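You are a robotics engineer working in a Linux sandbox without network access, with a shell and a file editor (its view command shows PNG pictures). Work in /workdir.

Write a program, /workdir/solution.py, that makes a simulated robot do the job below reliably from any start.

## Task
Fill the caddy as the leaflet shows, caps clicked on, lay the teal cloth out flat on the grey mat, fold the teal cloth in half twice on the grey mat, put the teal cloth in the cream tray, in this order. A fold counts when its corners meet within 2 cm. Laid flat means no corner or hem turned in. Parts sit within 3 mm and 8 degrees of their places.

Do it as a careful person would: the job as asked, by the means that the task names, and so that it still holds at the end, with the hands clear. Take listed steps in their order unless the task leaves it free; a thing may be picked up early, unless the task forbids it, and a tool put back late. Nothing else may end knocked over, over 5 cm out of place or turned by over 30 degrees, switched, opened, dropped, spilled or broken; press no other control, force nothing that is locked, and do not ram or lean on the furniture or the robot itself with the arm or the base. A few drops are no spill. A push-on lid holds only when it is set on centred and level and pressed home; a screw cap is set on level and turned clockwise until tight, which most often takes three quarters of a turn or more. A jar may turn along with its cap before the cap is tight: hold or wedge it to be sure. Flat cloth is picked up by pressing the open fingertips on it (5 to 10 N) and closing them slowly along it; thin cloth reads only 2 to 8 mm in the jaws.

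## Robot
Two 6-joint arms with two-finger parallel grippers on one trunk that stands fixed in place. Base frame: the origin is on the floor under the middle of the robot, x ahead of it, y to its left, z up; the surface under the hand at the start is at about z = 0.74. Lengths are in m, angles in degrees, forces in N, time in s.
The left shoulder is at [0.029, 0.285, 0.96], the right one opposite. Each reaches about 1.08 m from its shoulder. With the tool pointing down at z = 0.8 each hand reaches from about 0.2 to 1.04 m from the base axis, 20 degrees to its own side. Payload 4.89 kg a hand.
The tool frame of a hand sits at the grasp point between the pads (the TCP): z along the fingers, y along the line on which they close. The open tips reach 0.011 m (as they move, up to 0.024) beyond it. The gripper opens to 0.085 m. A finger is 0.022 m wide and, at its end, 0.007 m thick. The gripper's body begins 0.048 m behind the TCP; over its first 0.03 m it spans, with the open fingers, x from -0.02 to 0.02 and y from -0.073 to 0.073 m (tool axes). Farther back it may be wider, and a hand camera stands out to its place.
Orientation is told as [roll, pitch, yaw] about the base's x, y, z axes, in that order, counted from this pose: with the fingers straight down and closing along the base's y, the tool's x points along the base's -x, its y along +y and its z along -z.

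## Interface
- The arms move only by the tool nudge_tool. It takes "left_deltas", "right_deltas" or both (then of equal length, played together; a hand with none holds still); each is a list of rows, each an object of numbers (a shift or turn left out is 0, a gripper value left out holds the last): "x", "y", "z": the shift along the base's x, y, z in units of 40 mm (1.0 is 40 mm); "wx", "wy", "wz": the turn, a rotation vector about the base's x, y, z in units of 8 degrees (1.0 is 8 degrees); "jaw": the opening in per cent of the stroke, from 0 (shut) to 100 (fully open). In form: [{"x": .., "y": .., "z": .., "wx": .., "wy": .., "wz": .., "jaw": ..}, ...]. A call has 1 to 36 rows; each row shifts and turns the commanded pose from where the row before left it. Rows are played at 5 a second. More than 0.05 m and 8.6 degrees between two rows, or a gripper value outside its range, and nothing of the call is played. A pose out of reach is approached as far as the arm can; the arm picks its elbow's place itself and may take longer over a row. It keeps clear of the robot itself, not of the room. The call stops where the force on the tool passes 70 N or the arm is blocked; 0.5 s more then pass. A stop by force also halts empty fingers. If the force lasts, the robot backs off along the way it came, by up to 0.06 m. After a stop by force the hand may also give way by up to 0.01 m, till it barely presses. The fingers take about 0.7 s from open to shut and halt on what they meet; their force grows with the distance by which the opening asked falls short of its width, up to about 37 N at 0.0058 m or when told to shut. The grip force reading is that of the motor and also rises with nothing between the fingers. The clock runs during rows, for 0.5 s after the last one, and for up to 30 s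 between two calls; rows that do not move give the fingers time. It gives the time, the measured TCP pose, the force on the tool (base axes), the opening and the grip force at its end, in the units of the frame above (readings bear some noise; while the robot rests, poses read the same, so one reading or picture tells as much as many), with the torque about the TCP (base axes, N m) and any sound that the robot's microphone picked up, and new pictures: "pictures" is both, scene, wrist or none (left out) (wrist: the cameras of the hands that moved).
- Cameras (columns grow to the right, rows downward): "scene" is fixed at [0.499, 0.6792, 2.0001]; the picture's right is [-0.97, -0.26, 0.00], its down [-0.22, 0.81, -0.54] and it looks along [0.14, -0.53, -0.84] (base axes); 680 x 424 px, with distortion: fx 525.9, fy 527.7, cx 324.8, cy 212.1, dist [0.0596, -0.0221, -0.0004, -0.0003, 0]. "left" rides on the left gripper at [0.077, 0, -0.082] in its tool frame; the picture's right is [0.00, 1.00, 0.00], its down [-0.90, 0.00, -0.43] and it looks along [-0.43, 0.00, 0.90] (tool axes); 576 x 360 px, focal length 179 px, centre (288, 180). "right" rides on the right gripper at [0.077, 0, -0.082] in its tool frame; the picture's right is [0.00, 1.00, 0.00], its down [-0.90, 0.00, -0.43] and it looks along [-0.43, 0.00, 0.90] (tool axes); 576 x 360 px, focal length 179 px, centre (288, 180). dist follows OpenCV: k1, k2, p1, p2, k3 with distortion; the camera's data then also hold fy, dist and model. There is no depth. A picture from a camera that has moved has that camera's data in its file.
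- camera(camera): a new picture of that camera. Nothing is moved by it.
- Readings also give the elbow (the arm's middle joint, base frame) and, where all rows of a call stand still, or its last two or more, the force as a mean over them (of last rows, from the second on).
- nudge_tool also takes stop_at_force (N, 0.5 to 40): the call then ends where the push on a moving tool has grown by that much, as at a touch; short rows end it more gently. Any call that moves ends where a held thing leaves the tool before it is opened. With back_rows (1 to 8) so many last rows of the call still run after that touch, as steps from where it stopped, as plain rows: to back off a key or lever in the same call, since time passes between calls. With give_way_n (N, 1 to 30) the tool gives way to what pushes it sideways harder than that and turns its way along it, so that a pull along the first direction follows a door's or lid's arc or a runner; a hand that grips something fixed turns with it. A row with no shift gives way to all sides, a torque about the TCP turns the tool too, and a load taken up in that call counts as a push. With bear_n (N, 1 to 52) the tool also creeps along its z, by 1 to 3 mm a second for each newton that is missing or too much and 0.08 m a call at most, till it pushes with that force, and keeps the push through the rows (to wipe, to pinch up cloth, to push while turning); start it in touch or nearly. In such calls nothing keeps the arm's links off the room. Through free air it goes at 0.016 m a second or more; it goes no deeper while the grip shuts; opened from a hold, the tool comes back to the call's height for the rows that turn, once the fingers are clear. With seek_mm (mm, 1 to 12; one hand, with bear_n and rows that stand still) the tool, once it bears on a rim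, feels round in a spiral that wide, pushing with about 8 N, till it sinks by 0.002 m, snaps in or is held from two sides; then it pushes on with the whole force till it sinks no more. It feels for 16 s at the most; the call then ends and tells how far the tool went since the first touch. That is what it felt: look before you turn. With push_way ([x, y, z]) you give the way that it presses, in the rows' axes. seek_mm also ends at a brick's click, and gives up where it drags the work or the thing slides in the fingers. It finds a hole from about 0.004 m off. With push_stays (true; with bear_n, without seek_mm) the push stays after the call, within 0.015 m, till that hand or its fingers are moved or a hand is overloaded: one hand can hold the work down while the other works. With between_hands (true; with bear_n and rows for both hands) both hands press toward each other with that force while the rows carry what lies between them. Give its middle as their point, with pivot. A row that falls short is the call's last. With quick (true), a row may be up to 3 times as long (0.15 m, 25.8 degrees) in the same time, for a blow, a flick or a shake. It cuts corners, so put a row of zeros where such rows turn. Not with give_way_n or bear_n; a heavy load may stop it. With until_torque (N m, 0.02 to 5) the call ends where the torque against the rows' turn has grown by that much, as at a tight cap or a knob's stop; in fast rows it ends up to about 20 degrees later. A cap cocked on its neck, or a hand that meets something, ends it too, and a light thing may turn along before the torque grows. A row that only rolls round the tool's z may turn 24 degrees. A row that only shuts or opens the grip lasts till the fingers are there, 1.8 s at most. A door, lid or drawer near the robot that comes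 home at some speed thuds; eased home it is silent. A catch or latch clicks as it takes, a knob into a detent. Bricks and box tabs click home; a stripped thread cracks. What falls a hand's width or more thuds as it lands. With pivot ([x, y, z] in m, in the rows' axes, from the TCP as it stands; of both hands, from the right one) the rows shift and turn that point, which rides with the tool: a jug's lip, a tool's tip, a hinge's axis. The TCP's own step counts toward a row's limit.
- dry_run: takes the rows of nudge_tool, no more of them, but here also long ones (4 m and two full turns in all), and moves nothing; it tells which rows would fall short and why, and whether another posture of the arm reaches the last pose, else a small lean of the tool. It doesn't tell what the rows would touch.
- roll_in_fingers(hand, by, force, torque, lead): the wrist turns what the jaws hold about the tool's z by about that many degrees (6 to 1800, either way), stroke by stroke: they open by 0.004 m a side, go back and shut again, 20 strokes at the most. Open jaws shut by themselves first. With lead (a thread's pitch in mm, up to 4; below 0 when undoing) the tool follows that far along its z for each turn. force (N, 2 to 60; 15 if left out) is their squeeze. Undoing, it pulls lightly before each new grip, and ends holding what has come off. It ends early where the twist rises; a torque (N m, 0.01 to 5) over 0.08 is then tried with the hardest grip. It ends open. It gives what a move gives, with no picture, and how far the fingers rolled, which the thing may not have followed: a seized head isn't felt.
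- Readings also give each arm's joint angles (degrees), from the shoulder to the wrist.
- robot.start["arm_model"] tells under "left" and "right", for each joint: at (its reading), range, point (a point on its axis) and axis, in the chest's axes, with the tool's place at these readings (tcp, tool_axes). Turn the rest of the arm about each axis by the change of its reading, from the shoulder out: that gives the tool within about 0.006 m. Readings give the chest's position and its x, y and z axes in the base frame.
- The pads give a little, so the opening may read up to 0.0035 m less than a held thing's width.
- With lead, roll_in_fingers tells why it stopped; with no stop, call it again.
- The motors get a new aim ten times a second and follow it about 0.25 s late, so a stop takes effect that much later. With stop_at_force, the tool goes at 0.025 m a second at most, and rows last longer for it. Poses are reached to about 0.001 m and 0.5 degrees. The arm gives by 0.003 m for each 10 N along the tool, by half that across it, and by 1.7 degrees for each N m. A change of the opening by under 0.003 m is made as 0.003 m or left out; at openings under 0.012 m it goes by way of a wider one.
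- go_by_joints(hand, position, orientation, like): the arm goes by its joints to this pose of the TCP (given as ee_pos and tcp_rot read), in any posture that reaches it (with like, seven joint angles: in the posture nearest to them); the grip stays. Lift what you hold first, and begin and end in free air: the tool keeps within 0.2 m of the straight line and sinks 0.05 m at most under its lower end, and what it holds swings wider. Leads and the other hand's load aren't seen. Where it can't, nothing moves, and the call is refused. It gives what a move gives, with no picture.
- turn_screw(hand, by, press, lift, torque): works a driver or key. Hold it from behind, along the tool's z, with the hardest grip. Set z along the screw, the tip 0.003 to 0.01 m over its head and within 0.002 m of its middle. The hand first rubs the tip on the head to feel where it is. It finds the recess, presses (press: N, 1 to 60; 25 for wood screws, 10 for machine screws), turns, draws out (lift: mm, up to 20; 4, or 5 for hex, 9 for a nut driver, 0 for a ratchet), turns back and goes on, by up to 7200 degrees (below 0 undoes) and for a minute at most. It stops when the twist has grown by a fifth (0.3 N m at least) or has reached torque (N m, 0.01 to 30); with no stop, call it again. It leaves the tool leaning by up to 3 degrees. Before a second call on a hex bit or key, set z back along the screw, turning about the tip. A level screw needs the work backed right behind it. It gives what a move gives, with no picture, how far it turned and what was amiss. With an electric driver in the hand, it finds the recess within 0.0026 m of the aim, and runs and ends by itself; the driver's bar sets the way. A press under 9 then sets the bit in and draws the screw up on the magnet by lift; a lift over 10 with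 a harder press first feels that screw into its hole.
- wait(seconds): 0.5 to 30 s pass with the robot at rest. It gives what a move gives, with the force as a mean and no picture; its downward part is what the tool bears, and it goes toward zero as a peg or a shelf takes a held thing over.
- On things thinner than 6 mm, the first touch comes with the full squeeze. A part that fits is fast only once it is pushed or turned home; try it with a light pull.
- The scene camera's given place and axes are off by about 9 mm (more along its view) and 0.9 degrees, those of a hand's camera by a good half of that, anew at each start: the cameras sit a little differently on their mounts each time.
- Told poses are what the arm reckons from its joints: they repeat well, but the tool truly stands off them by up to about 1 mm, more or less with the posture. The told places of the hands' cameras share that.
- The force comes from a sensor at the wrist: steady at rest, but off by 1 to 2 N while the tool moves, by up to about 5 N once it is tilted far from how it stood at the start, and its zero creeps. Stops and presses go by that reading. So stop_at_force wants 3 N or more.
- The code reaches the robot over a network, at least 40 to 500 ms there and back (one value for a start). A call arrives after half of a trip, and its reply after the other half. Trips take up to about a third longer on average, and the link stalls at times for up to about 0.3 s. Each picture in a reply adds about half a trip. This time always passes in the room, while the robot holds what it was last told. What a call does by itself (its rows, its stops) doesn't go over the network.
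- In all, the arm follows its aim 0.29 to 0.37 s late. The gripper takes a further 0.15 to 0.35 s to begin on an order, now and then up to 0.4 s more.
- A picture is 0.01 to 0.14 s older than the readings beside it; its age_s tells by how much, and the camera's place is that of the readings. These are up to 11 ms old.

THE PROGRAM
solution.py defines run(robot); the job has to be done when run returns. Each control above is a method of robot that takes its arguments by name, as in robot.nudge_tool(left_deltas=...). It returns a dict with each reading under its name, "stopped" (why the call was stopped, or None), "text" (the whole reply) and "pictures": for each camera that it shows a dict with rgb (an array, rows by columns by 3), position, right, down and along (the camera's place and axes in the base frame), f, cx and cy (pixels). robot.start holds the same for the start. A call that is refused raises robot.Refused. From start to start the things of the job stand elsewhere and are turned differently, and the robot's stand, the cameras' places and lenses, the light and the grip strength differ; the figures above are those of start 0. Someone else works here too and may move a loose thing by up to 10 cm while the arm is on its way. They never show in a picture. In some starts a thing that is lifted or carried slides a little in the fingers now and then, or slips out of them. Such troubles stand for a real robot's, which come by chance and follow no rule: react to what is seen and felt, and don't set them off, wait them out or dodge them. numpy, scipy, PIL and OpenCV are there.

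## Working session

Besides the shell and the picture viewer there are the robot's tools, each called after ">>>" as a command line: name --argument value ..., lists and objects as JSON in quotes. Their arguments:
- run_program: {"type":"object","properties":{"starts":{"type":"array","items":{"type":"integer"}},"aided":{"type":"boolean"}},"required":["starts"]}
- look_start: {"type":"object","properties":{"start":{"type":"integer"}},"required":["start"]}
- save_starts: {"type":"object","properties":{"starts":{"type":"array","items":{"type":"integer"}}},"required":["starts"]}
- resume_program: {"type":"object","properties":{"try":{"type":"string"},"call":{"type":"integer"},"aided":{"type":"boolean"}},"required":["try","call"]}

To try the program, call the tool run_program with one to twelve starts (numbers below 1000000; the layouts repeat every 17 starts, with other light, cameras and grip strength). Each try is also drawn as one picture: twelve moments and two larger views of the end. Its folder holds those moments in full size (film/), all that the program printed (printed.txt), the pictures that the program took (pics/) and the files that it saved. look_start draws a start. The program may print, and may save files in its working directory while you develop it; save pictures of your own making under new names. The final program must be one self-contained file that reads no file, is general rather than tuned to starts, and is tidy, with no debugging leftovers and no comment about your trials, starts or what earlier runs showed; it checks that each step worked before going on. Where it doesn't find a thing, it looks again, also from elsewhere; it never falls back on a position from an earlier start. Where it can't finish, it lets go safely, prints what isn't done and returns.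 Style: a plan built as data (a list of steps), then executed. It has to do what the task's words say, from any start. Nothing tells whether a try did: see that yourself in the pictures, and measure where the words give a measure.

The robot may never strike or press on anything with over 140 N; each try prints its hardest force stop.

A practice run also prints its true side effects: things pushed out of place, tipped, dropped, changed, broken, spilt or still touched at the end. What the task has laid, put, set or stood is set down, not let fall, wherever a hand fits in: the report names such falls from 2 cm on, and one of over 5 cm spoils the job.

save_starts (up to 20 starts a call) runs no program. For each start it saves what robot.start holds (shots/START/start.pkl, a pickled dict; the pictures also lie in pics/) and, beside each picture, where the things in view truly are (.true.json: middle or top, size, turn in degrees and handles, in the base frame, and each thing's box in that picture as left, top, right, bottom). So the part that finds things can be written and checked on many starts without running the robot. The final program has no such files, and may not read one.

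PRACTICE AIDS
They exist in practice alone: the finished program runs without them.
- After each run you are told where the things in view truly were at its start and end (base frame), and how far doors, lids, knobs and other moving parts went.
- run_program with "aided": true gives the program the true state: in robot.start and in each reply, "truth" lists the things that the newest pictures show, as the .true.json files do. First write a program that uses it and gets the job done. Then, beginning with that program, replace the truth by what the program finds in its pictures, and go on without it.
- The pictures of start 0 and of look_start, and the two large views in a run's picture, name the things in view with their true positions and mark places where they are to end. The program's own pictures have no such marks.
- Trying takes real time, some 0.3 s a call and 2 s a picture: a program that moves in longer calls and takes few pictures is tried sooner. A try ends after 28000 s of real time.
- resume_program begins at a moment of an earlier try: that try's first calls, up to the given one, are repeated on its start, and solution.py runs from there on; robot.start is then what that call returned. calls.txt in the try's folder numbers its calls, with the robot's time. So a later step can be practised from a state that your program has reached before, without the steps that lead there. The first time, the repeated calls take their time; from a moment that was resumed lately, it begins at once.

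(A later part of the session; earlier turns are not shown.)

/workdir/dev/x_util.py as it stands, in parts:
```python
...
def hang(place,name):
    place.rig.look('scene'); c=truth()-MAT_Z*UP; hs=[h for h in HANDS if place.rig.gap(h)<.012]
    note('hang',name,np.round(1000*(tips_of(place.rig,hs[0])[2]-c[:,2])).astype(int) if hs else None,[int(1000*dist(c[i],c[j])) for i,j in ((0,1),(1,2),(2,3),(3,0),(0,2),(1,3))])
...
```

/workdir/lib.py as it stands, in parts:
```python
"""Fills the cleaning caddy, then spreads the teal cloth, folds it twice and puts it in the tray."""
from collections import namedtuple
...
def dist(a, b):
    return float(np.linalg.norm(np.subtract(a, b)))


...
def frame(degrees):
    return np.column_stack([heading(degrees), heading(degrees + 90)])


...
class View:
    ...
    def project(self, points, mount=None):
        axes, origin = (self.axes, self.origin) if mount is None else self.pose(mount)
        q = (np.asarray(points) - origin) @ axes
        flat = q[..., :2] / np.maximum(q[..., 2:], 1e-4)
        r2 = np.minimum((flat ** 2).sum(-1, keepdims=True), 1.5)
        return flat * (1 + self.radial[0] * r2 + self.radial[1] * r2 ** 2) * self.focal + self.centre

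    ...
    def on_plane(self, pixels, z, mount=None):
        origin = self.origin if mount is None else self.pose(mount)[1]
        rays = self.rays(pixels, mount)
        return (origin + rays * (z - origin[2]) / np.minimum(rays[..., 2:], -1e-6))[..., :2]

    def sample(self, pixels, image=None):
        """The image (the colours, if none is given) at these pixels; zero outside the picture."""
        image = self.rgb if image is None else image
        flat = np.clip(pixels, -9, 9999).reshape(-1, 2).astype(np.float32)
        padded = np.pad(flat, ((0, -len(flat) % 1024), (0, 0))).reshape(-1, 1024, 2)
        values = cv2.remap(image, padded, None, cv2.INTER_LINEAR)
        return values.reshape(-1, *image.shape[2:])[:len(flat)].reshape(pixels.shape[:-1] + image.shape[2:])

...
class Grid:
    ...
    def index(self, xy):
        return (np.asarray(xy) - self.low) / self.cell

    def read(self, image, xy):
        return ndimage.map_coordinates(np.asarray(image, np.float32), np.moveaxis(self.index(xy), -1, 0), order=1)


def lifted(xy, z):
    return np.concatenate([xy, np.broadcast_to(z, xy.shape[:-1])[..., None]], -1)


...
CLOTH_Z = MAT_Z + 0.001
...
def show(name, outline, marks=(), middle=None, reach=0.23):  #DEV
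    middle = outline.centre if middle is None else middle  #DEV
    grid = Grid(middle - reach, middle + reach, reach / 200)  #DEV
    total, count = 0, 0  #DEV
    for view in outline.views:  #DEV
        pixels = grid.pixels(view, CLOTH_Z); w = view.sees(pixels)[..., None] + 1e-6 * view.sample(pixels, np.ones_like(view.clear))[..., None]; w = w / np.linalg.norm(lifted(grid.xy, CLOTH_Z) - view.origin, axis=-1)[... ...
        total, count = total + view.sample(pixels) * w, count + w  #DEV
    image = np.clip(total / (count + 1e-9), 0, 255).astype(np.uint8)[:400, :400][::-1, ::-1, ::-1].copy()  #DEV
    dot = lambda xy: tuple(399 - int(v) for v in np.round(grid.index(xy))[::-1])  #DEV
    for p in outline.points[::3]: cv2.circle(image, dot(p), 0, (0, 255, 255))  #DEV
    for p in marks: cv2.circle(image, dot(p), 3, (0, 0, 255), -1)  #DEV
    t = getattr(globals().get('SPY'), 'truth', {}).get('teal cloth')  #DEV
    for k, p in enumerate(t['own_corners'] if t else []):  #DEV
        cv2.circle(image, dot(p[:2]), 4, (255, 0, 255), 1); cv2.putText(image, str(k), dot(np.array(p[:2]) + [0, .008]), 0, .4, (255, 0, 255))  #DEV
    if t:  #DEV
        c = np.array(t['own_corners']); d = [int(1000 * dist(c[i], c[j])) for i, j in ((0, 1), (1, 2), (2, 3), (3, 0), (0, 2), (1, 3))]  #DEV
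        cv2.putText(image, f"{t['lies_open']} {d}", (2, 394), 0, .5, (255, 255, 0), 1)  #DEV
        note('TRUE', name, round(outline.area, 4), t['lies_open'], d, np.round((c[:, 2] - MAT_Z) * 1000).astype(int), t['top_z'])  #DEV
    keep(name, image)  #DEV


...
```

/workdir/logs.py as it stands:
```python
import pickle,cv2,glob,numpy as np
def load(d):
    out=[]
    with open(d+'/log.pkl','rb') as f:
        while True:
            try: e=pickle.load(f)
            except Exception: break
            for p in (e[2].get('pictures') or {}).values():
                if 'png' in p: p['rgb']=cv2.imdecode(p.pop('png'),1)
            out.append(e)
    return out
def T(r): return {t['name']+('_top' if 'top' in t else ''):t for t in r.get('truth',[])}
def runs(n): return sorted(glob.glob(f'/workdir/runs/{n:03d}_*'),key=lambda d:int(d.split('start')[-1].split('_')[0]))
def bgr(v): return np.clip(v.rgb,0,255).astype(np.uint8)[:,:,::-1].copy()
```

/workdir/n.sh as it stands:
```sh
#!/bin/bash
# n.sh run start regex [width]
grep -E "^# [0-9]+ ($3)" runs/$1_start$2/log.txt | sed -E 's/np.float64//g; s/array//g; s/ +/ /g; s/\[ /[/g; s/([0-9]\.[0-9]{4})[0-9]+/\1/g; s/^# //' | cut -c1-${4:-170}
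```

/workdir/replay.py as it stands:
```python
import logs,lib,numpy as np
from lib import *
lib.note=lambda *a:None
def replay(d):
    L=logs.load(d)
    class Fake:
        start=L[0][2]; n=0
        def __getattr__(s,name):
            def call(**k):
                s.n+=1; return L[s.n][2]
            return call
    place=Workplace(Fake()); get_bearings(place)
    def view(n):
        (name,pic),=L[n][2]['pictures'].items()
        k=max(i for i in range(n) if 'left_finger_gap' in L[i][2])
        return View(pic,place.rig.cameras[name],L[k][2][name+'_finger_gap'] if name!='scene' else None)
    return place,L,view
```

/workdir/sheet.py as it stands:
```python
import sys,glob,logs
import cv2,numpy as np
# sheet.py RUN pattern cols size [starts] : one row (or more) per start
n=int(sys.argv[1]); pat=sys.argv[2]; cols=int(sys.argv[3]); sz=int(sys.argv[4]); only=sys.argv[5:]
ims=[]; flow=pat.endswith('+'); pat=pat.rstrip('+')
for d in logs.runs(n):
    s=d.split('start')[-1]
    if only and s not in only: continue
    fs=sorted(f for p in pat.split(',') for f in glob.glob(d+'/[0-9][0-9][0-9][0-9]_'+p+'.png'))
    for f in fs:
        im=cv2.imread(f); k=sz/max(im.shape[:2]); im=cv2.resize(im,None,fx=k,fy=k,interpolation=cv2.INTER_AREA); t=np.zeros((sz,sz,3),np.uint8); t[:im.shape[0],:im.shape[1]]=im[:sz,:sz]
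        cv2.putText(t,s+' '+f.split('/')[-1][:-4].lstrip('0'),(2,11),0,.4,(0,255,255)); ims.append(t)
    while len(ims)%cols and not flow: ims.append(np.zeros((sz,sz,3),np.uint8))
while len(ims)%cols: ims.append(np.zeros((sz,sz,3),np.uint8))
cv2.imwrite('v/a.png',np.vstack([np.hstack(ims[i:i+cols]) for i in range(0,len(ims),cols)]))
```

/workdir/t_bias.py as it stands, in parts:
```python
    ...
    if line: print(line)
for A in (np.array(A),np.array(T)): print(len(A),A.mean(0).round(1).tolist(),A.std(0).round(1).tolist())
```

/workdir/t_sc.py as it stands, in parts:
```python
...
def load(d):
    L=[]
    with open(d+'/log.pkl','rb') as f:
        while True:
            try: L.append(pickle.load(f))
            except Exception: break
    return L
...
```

```bash
cd /workdir; cat >> t_bias.py <<'E'
A=np.array(AA:=[*map(np.array,globals()['A'])]) if 0 else None
E
sed -i '$d' t_bias.py; sed -i 's/^for A in (np.array(A),np.array(T)): print(len(A),A.mean(0).round(1).tolist(),A.std(0).round(1).tolist())/if __name__=="__main__":\n  for B in (np.array(A),np.array(T)): print(len(B),B.mean(0).round(1).tolist(),B.std(0).round(1).tolist())/' t_bias.py
cat > t_opt.py <<'E'
import sys,io,contextlib,runpy,numpy as np,itertools
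def get(*r):
    sys.argv=['x',*r]
    with contextlib.redirect_stdout(io.StringIO()): g=runpy.run_path('t_bias.py')
    return np.array(g['A']),np.array(g['T']),g['sp']
A,T,sp=get('070'); A0,T0,_=get('055','069'); A0[:,0,0]-=2; A0[:,3,0]+=2
X=np.concatenate([A,T,A0[A0[:,3,2]<15]])
print(len(X))
for d in (0,1.5,3,4.5):
    row=''
    for e in (0,1,2,3):
        B=X.copy(); B[:,0,0]-=d+e; B[:,1,0]-=e; B[:,2,0]+=e; B[:,3,0]+=d+e; s=np.array([sp(c) for c in B]); row+=f' | d{d} e{e} {s.mean():.1f} >20:{(s>20).sum()} >18:{(s>18).sum()} max {s.max():.0f}'
    print(row)
E
python3 t_opt.py; for s in 125 128 134 136 137 138 139; do echo $s; grep -E "^# [0-9]+ (quad|TRUE fold2)" runs/070_start$s/log.txt | grep -B1 fold2 | grep quad | sed -n '1p;3p' | cut -c1-110; done; ./n.sh 070 137 'strip|slides|foldedge|gaps' | tail -18; python3 sheet.py 70 'bare,fold2,cu,tray+' 7 220 137
```

```text
43
 | d0 e0 15.9 >20:4 >18:10 max 23 | d0 e1 15.2 >20:5 >18:8 max 22 | d0 e2 15.0 >20:7 >18:9 max 23 | d0 e3 15.1 >20:7 >18:10 max 25
 | d1.5 e0 15.1 >20:4 >18:11 max 23 | d1.5 e1 14.8 >20:7 >18:9 max 24 | d1.5 e2 14.9 >20:7 >18:10 max 26 | d1.5 e3 15.5 >20:7 >18:14 max 27
 | d3 e0 14.8 >20:7 >18:9 max 25 | d3 e1 14.8 >20:6 >18:9 max 26 | d3 e2 15.4 >20:7 >18:14 max 28 | d3 e3 16.4 >20:7 >18:15 max 30
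 | d4.5 e0 15.0 >20:6 >18:10 max 27 | d4.5 e1 15.4 >20:7 >18:12 max 29 | d4.5 e2 16.3 >20:7 >18:15 max 31 | d4.5 e3 17.5 >20:11 >18:17 max 33
125
# 446 quad [0.1584 0.1489 0.1502 0.1445] 0.0018 [0.009  0.0076 0.0037 0.0083] 2.0 2 [-0.0198  0.0049]
# 751 quad [0.1567 0.1522 0.1539 0.1434] 0.0018 [0.0074 0.0058 0.0076 0.0132] 3.5 5 [-0.019   0.0031]
128
# 620 quad [0.1551 0.1498 0.1524 0.1441] 0.002 [0.0056 0.0027 0.0041 0.0104] 2.4 3 [-0.0186 -0.0015]
134
# 461 quad [0.1603 0.1501 0.1494 0.1451] 0.0015 [0.0087 0.0056 0.0049 0.0015] 0.7 2 [-0.0126 -0.0008]
# 670 quad [0.1611 0.1514 0.1533 0.1479] 0.0014 [0.0075 0.0066 0.0068 0.0085] 2.2 2 [-0.0175 -0.0006]
136
# 430 quad [0.1589 0.1439 0.155  0.1472] 0.0025 [0.0102 0.0027 0.0019 0.0058] 0.7 -1 [-0.0183  0.0076]
# 590 quad [0.1588 0.1476 0.1557 0.1384] 0.0029 [0.0068 0.004  0.0095 0.0049] 1.3 -2 [-0.0186  0.0081]
137
# 782 quad [0.1561 0.1566 0.1558 0.1488] 0.0014 [0.0064 0.0025 0.0122 0.007 ] 2.3 3 [-0.0569  0.0489]
138
# 463 quad [0.1679 0.1504 0.1511 0.14  ] 0.0037 [0.0087 0.0068 0.0126 0.0124] 3.8 4 [-0.018  -0.0002]
# 665 quad [0.1575 0.1509 0.1532 0.1431] 0.0015 [0.0081 0.0032 0.0039 0.0103] 3.0 3 [-0.0187  0.0031]
139
# 450 quad [0.157  0.1501 0.1557 0.1424] 0.0024 [0.0084 0.0063 0.0075 0.0012] 1.7 2 [-0.017   0.0102]
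# 979 quad [0.1579 0.1618 0.1521 0.1492] 0.0013 [0.0094 0.0026 0.0155 0.007 ] 4.6 5 [-0.0192  0.003 ]
639 gaps {'left': (0.0019, 32.1), 'right': (0.0024, 31.7)}
700 gaps {'left': (0.0029, 8.1), 'right': (0.0029, 7.7)}
710 strip [0.1492 0.2922 0.155 0.2993] 71.7 bared [1.5 1.75 2. ] ends [1.7672 7.2672]
710 slides {'left': ([-0.0059, -0.0083]), 'right': ([-0.0056, -0.0083])}
719 strip [0.1487 0.2917 0.1464 0.295 ] 71.4 bared [5.5 4.4924 3.5 ] ends [4.425 1.675]
719 slides {'left': ([-0.0022, -0. ]), 'right': ([-0.0038, -0. ])}
728 strip [0.15 0.2911 0.1459 0.2946] 71.6 bared [7. 4.9847 3. ] ends [4.625 2.525]
728 slides {'left': ([-0.001 , -0.0018]), 'right': ([-0.004 , -0.0018])}
737 strip [0.15 0.2913 0.1457 0.2943] 71.7 bared [7. 5.25 3.5 ] ends [4.35 1.275]
737 slides {'left': ([-0.0009, 0.0003]), 'right': ([-0.0036, 0.0003])}
745 strip [0.15 0.2912 0.1462 0.2939] 71.7 bared [7.5 5.25 3. ] ends [3.5 2.1]
745 slides {'left': ([-0.0005, -0.0021]), 'right': ([-0.004 , -0.0021])}
754 strip [0.1499 0.2909 0.1451 0.2955] 71.5 bared [7.5 5.9885 4.5 ] ends [5.475 1.775]
754 slides {'left': ([-0.0004, 0.0009]), 'right': ([-0.0027, 0.0009])}
762 strip [0.15 0.2909 0.1466 0.2944] 71.9 bared [6. 6.75 7.5 ] ends [4.95 1.775]
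765 foldedge 6.3 144.5
772 gaps {'left': (0.0031, 31.5), 'right': (0.0019, 11.5)}
800 gaps {'left': (0.0065, 8.8)}
```

View /workdir/v/a.png

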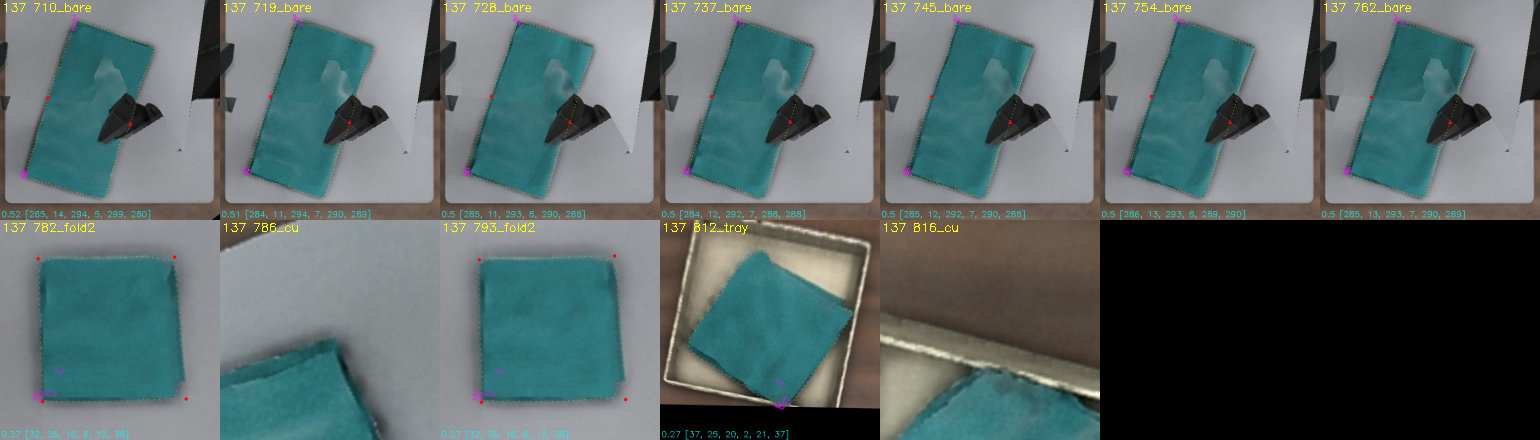

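```bash
cd /workdir; cat >> t_opt.py <<'E'
def G(c):
    o=np.array([c[:,0].min(),c[:,1].max()]); k=np.argmax(-c[:,0]+c[:,1]); o=(o+c[k,:2])/2
    return np.linalg.norm(c[3,:2]+[.4*(c[3,2]-2),-.15*(c[3,2]-2)]-o)
print([round(G(c)) for c in A]); print([round(G(c)) for c in T])
rng=np.random.default_rng(0)
# smooth model: gaussian fit of mat state plus gaussian change in the tray
M=np.concatenate([A,A0]).reshape(-1,12); mu,C=M.mean(0),np.cov(M.T); C=.8*C+.2*np.diag(np.diag(C))
S=rng.multivariate_normal(mu,C,3000).reshape(-1,4,3); S[:,:,2]=np.maximum(S[:,:,2],1)
dm=(T.mean(0)-A.mean(0)); dm[:,2]=0
D=dm+rng.normal(0,1,(3000,4,3))*[1.6,1.8,1]
def SP(B): return np.linalg.norm(B[:,:,None]-B[:,None],axis=-1).max((1,2))
for d,e,r in ((0,0,0),(1.5,0,0),(1.5,1,0),(3,0,0),(3,1,0),(4.5,0,0),(4.5,1,0),(3,0,2),(3,1,2),(1.5,1,2)):
    B=S.copy(); B[:,0,0]-=d+e; B[:,1,0]-=e; B[:,2,0]+=e; B[:,3,0]+=d+e; B[:,0,1]+=r; B2=B+D
    g=np.maximum([G(c) for c in B]+rng.normal(0,2,3000),[G(c) for c in B2]+rng.normal(0,2,3000)); s=np.maximum(SP(B),SP(B2)); row=f'd{d} e{e} r{r} fail {np.mean(s>20):.2f} tray only {np.mean(SP(B2)>20):.2f}'
    for th in (15,17.5,20): ok=g<th; row+=f' | th{th} redo {1-ok.mean():.2f} missed {np.mean(s[ok]>20):.3f}'
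    print(row)
E
python3 t_opt.py | tail -12; python3 t_sum.py 070 | grep -oE " G[0-9.]+" | tr -d '\n'
```

```text
[7, 5, 11, 21, 7, 17, 10, 10, 14, 13, 9, 4, 10, 12, 11, 9, 11, 12]
[5, 3, 12, 23, 5, 12, 10, 12, 15, 10, 6, 10, 18, 8, 8, 9]
d0 e0 r0 fail 0.24 tray only 0.21 | th15 redo 0.38 missed 0.163 | th17.5 redo 0.21 missed 0.178 | th20 redo 0.09 missed 0.197
d1.5 e0 r0 fail 0.24 tray only 0.21 | th15 redo 0.47 missed 0.119 | th17.5 redo 0.28 missed 0.146 | th20 redo 0.15 missed 0.172
d1.5 e1 r0 fail 0.26 tray only 0.24 | th15 redo 0.53 missed 0.113 | th17.5 redo 0.34 missed 0.137 | th20 redo 0.19 missed 0.165
d3 e0 r0 fail 0.27 tray only 0.24 | th15 redo 0.56 missed 0.111 | th17.5 redo 0.36 missed 0.140 | th20 redo 0.20 missed 0.170
d3 e1 r0 fail 0.30 tray only 0.27 | th15 redo 0.63 missed 0.103 | th17.5 redo 0.44 missed 0.128 | th20 redo 0.27 missed 0.159
d4.5 e0 r0 fail 0.32 tray only 0.29 | th15 redo 0.67 missed 0.093 | th17.5 redo 0.47 missed 0.124 | th20 redo 0.29 missed 0.164
d4.5 e1 r0 fail 0.38 tray only 0.35 | th15 redo 0.72 missed 0.083 | th17.5 redo 0.56 missed 0.113 | th20 redo 0.37 missed 0.170
d3 e0 r2 fail 0.24 tray only 0.21 | th15 redo 0.58 missed 0.090 | th17.5 redo 0.38 missed 0.113 | th20 redo 0.22 missed 0.140
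d3 e1 r2 fail 0.28 tray only 0.25 | th15 redo 0.63 missed 0.090 | th17.5 redo 0.45 missed 0.100 | th20 redo 0.27 missed 0.140
d1.5 e1 r2 fail 0.23 tray only 0.21 | th15 redo 0.54 missed 0.096 | th17.5 redo 0.34 missed 0.116 | th20 redo 0.19 missed 0.144
 G5.5 G3.5 G8.5 G4.5 G12.0 G11.5 G4.0 G3.0 G10.0 G9.5 G18.5 G12.0 G5.5 G9.5 G9.0 G14.5 G16.5 G10.0 G15.5 G6.0 G3.0 G4.5 G4.0 G0.0 G0.0 G10.0 G8.5 G3.5 G0.0 G0.0 G0.0 G8.0 G10.0 G4.5 G0.0 G7.0
```

```bash
cd /workdir; cat > t_hang.py <<'E'
import re,glob,sys,numpy as np,itertools
def P(l): return np.array([[float(v) for v in m] for m in re.findall(r'\((-?\d+), (-?\d+), (?:np.float64\()?(-?[\d.]+)',l)])
for r in sys.argv[1:]:
  for f in sorted(glob.glob(f'/workdir/runs/{r}_*/log.txt')):
    last='';strip=None;hang=None
    for l in open(f):
        if not l.startswith('# '): continue
        w=l.split(); k=w[2]
        if k=='TRUE': last=w[3]
        if k=='ERR':
            if last=='bare': strip=P(l)
            elif last=='fold2' and hang is not None:
                c=P(l); right=np.argsort(strip[:,1]); far,near=right[:2],right[2:]
                o=[*sorted(far,key=lambda k:strip[k,0]),*sorted(near,key=lambda k:-strip[k,0])]; st=strip[o]
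                print(f.split('start')[1][:-8],'R(%d,%d,z%d) L(%d,%d,z%d)'%(*(st[1]-st[0])[:2]*[1,-1],st[0,2],*(st[2]-st[3])[:2],st[3,2]),' hang','|'.join('%3d %3d %2d'%(*H[k],hang[k,2]) for k in o),' laid','|'.join('%3d %3d %2d'%tuple(p) for p in c[o])); hang=None
            prev=P(l); last=''
        if k=='HANG': hang=prev; H=eval(l[l.index('[['):])
E
python3 t_hang.py 055 069
```

```text
100 R(8,0,z5) L(8,5,z5)  hang -33  -8 41|-10  -6 37| -2 -21 32| -4  -4 39  laid  -3   3  8| -5   2  3| -2  -7  1| 10   3  1
101 R(6,1,z9) L(13,1,z16)  hang   9  -9 30|  8  -3 27| -3  14 28|-20   4 35  laid   5  -4  1|  0  -4  2| -5  12  1|  1  -3 19
102 R(4,1,z7) L(6,0,z3)  hang  22  -2 32| 21   3 28|-11   5 31|-16  -1 35  laid   7  -3  1| -4  -5  2| -1   6  1| -1   1  5
104 R(9,1,z4) L(15,1,z16)  hang -20  -7 35|-21 -15 28| -1 -13 28| 21   6 35  laid   0   3  9| -4  -6 10| -4   1  1|  7   2  1
96 R(8,4,z3) L(4,-1,z4)  hang   3  -4 35|  0   2 29|  4  10 31| -5   7 39  laid   8  -5  1| -5  -8  2| -5   8  1|  2   5  7
97 R(10,0,z12) L(9,0,z3)  hang -31   5 36|-25  -5 31|  7  -2 27|  7   4 31  laid  -2   3 17| -4  -3 15| -1  -2  3|  7   1  1
98 R(17,9,z21) L(5,6,z12)  hang  25 -11 41| 10   0 27|-17   0 32|-17  -2 30  laid   5  -4  1| -1  -2  3| -3   1 12|  0   4 14
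109 R(10,1,z15) L(6,0,z5)  hang  25   0 34|  1  11 26|-13  14 24|-11   4 32  laid   9   0  1| -2  -4  2| -6   6  5| -2  -1  6
112 R(9,0,z3) L(9,0,z4)  hang   1   0 29|  1   5 26|-14  -2 26|-14  -4 31  laid   7   3  1| -1   3  1| -4  -2  7| -2  -3  8
114 R(2,-2,z11) L(14,3,z12)  hang  15   6 28| 13  10 33|-23  19 26|-35  -6 36  laid  -3  -2  1|  8   0  1| -4   9  1| -2  -7 16
116 R(8,2,z6) L(10,10,z3)  hang  16   5 31| 87 -136  1| 62 -83  1|  4 -14 41  laid  -7  63  1| 25 -76  4|-17 -34  1| -1  48  2
117 R(6,0,z5) L(6,3,z4)  hang  26  10 34| 94 -125  1| 52 -43  6| 13   4 40  laid  -3  50  1| 27 -85  2|-15  -2  1| -8  38  1
118 R(6,4,z6) L(6,-4,z4)  hang  12  -1 33| 13   0 27|  2   5 26| -6   3 29  laid  10   1  1| -3  -2  1| -3   2  1| -4  -2  6
120 R(11,7,z11) L(12,12,z13)  hang  20   1 40|  5   5 27|-12   7 28|-22  -7 41  laid   6   0  1|  0   0  2| -8   8  4|  3  -7 17
```

```bash
cd /workdir; cat > t_stack.py <<'E'
import re,pickle,os,glob
from replay import *
if not os.path.exists('v/stack70.pkl'):
    out=[]
    for d in sorted(glob.glob('runs/070_*')):
        txt=open(d+'/log.txt').read(); ms=list(re.finditer(r'# (\d+) GAP ([\d.]+) \[[^\]]*\] \[([^\]]*)\] (-?\d+)',txt))
        if not ms: continue
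        place,L,view=replay(d)
        for m in ms:
            n=int(m[1])-1; t=logs.T(L[n][2])['teal cloth']; out.append((d[-3:],float(m[2]),view(n),np.array(m[3].split(),float),int(m[4]),np.array(t['own_corners'])))
    pickle.dump(out,open('v/stack70.pkl','wb'))
ims=[]
for s,G,v,corner,inward,c in pickle.load(open('v/stack70.pkl','rb')):
    ax=frame(inward+45); uv=np.stack(np.mgrid[-.012:.048:.0003,.012:-.048:-.0003],-1); xy=corner+uv@ax.T; px=v.project(lifted(xy,CLOTH_Z))
    lg=np.log(v.sample(px)[:200,:200,1]+1); md=np.median(lg[120:,120:]); im=cv2.cvtColor(np.clip(128+(lg-md)*400,0,255).astype(np.uint8),cv2.COLOR_GRAY2BGR)
    for p in c:
        q=(v.on_plane(v.project(p),CLOTH_Z)-corner)@ax; cv2.circle(im,(int((.012-q[1])/.0003),int((q[0]+.012)/.0003)),3,(255,0,255) if p[2]==c[:,2].max() else (0,200,0),1)
    im=im[::-1].copy(); cv2.putText(im,f'{s} G{G} s{1000*max(dist(a,b) for a in c for b in c):.0f}',(60,14),0,.45,(0,255,255)); ims.append(im)
while len(ims)%8: ims.append(ims[0]*0)
cv2.imwrite('v/a.png',np.vstack([np.hstack(ims[i:i+8]) for i in range(0,len(ims),8)]))
E
python3 t_stack.py
```

```text
(no output)
```

View /workdir/v/a.png

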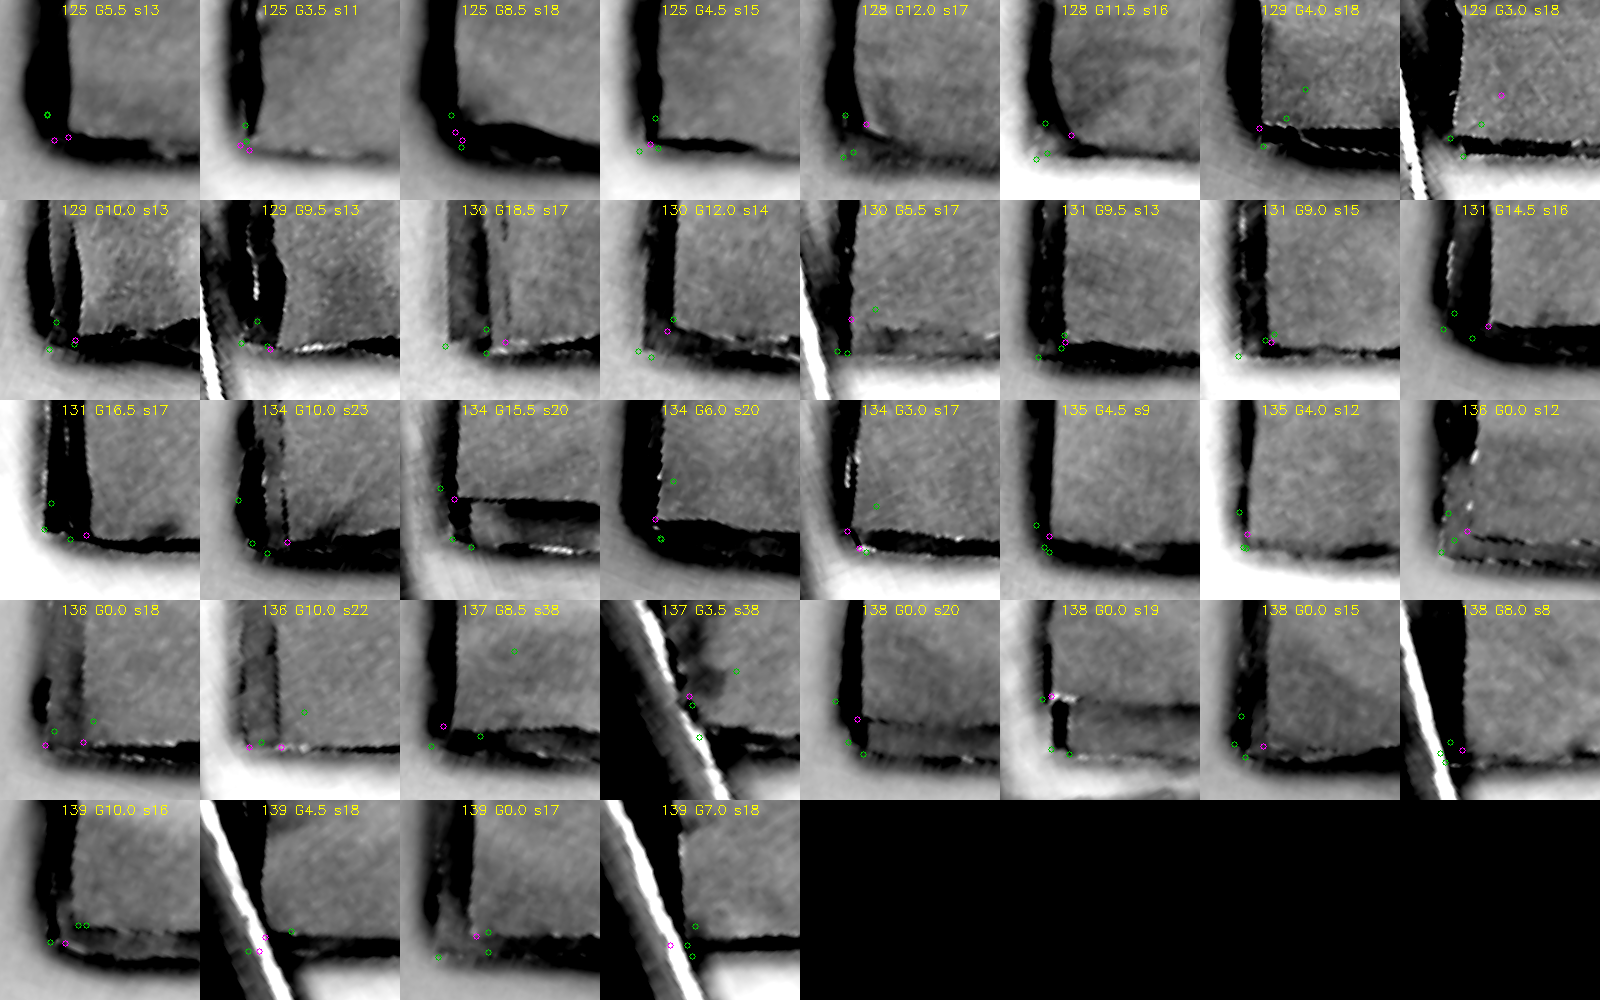

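```bash
cd /workdir; cat > t_opt2.py <<'E'
import sys,io,contextlib,runpy,numpy as np,itertools
def get(*r):
    sys.argv=['x',*r]
    with contextlib.redirect_stdout(io.StringIO()): g=runpy.run_path('t_bias.py')
    return np.array(g['A']),np.array(g['T'])
A,T=get('070'); A0,T0=get('055','069'); A0[:,0,0]-=2; A0[:,3,0]+=2
A0[9,[0,1]]=A0[9,[1,0]]; A0[9,0,0]-=2; A0[9,1,0]+=2; A[3,[2,3]]=A[3,[3,2]]; T[3,[2,3]]=T[3,[3,2]]
rng=np.random.default_rng(0); N=6000
M=np.concatenate([A,A0]).reshape(-1,12); mu,C=M.mean(0),np.cov(M.T); C=.85*C+.15*np.diag(np.diag(C))
S=rng.multivariate_normal(mu,C,N).reshape(-1,4,3); S[:,:,2]=np.maximum(S[:,:,2],1)
dm=(T.mean(0)-A.mean(0)); dm[:,2]=0; D=dm+rng.normal(0,1,(N,4,3))*[1.4,1.5,1]
def SP(B): return np.linalg.norm(B[:,:,None]-B[:,None],axis=-1).max((1,2))
def AB(B):
    return B[:,3,0]+.4*(B[:,3,2]-2)-B[:,:,0].min(1)+rng.normal(0,1.5,N), B[:,:,1].max(1)-B[:,3,1]+.15*(B[:,3,2]-2)+rng.normal(0,1.5,N)
res=[]
for d,e,rb,rt in itertools.product((0,1.5,3,4.5),(-1,0,1,2),(0,2,4),(0,-2)):
    B=S.copy(); B[:,0,0]-=d+e; B[:,1,0]-=e; B[:,2,0]+=e; B[:,3,0]+=d+e; B[:,0,1]+=rb; B[:,3,1]+=rt; B2=B+D
    if rt==0 and rb: continue
    s=np.maximum(SP(B),SP(B2)); g=np.hypot(*AB(B)); g2=np.hypot(*AB(B2)); g=np.maximum(g,g2); row=[]
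    for q in (80,65,50): th=np.percentile(g,q); row+=[th,np.mean(s[g<th]>20)]
    res.append((row[3],d,e,rb,rt,np.mean(s>20),*row))
for r in sorted(res)[:8]+[x for x in res if x[1:5]==(0,0,0,0)]: print('d%.1f e%d rb%d rt%d fail %.2f | redo20%%: th%.1f %.3f | 35%%: th%.1f %.3f | 50%%: th%.1f %.3f'%r[1:])
E
python3 t_opt2.py; python3 - <<'E'
import cv2,logs
L=logs.load('/workdir/runs/070_start124')
ims=[list(L[n][2]['pictures'].values())[0]['rgb'][:,:,::-1] for n in (73,79,85,89)]
import numpy as np
cv2.imwrite('/workdir/v/a.png',cv2.resize(np.vstack([np.hstack(ims[:2]),np.hstack(ims[2:])]),None,fx=1.3,fy=1.3))
print(logs.T(L[85][2])['screen spray bottle'])
E
```

```text
d3.0 e1 rb2 rt-2 fail 0.26 | redo20%: th21.7 0.131 | 35%: th19.4 0.085 | 50%: th17.6 0.068
d3.0 e0 rb2 rt-2 fail 0.24 | redo20%: th21.0 0.115 | 35%: th18.6 0.087 | 50%: th16.7 0.072
d1.5 e1 rb2 rt-2 fail 0.23 | redo20%: th20.5 0.123 | 35%: th18.2 0.091 | 50%: th16.4 0.079
d4.5 e0 rb2 rt-2 fail 0.28 | redo20%: th22.3 0.141 | 35%: th20.0 0.094 | 50%: th17.9 0.070
d4.5 e-1 rb2 rt-2 fail 0.26 | redo20%: th21.8 0.134 | 35%: th19.3 0.094 | 50%: th17.3 0.073
d4.5 e0 rb4 rt-2 fail 0.29 | redo20%: th22.7 0.153 | 35%: th20.3 0.094 | 50%: th18.4 0.070
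d3.0 e0 rb4 rt-2 fail 0.25 | redo20%: th21.4 0.132 | 35%: th19.0 0.094 | 50%: th17.0 0.077
d3.0 e1 rb4 rt-2 fail 0.28 | redo20%: th22.1 0.145 | 35%: th19.8 0.095 | 50%: th17.9 0.070
d0.0 e0 rb0 rt0 fail 0.25 | redo20%: th17.4 0.187 | 35%: th14.9 0.175 | 50%: th13.1 0.158
{'name': 'screen spray bottle', 'centre': [0.79, -0.337, 0.757], 'size': [0.034, 0.034, 0.083], 'yaw': 109.0, 'tilt': 90, 'foot_top_z': [0.739, 0.775]}
```

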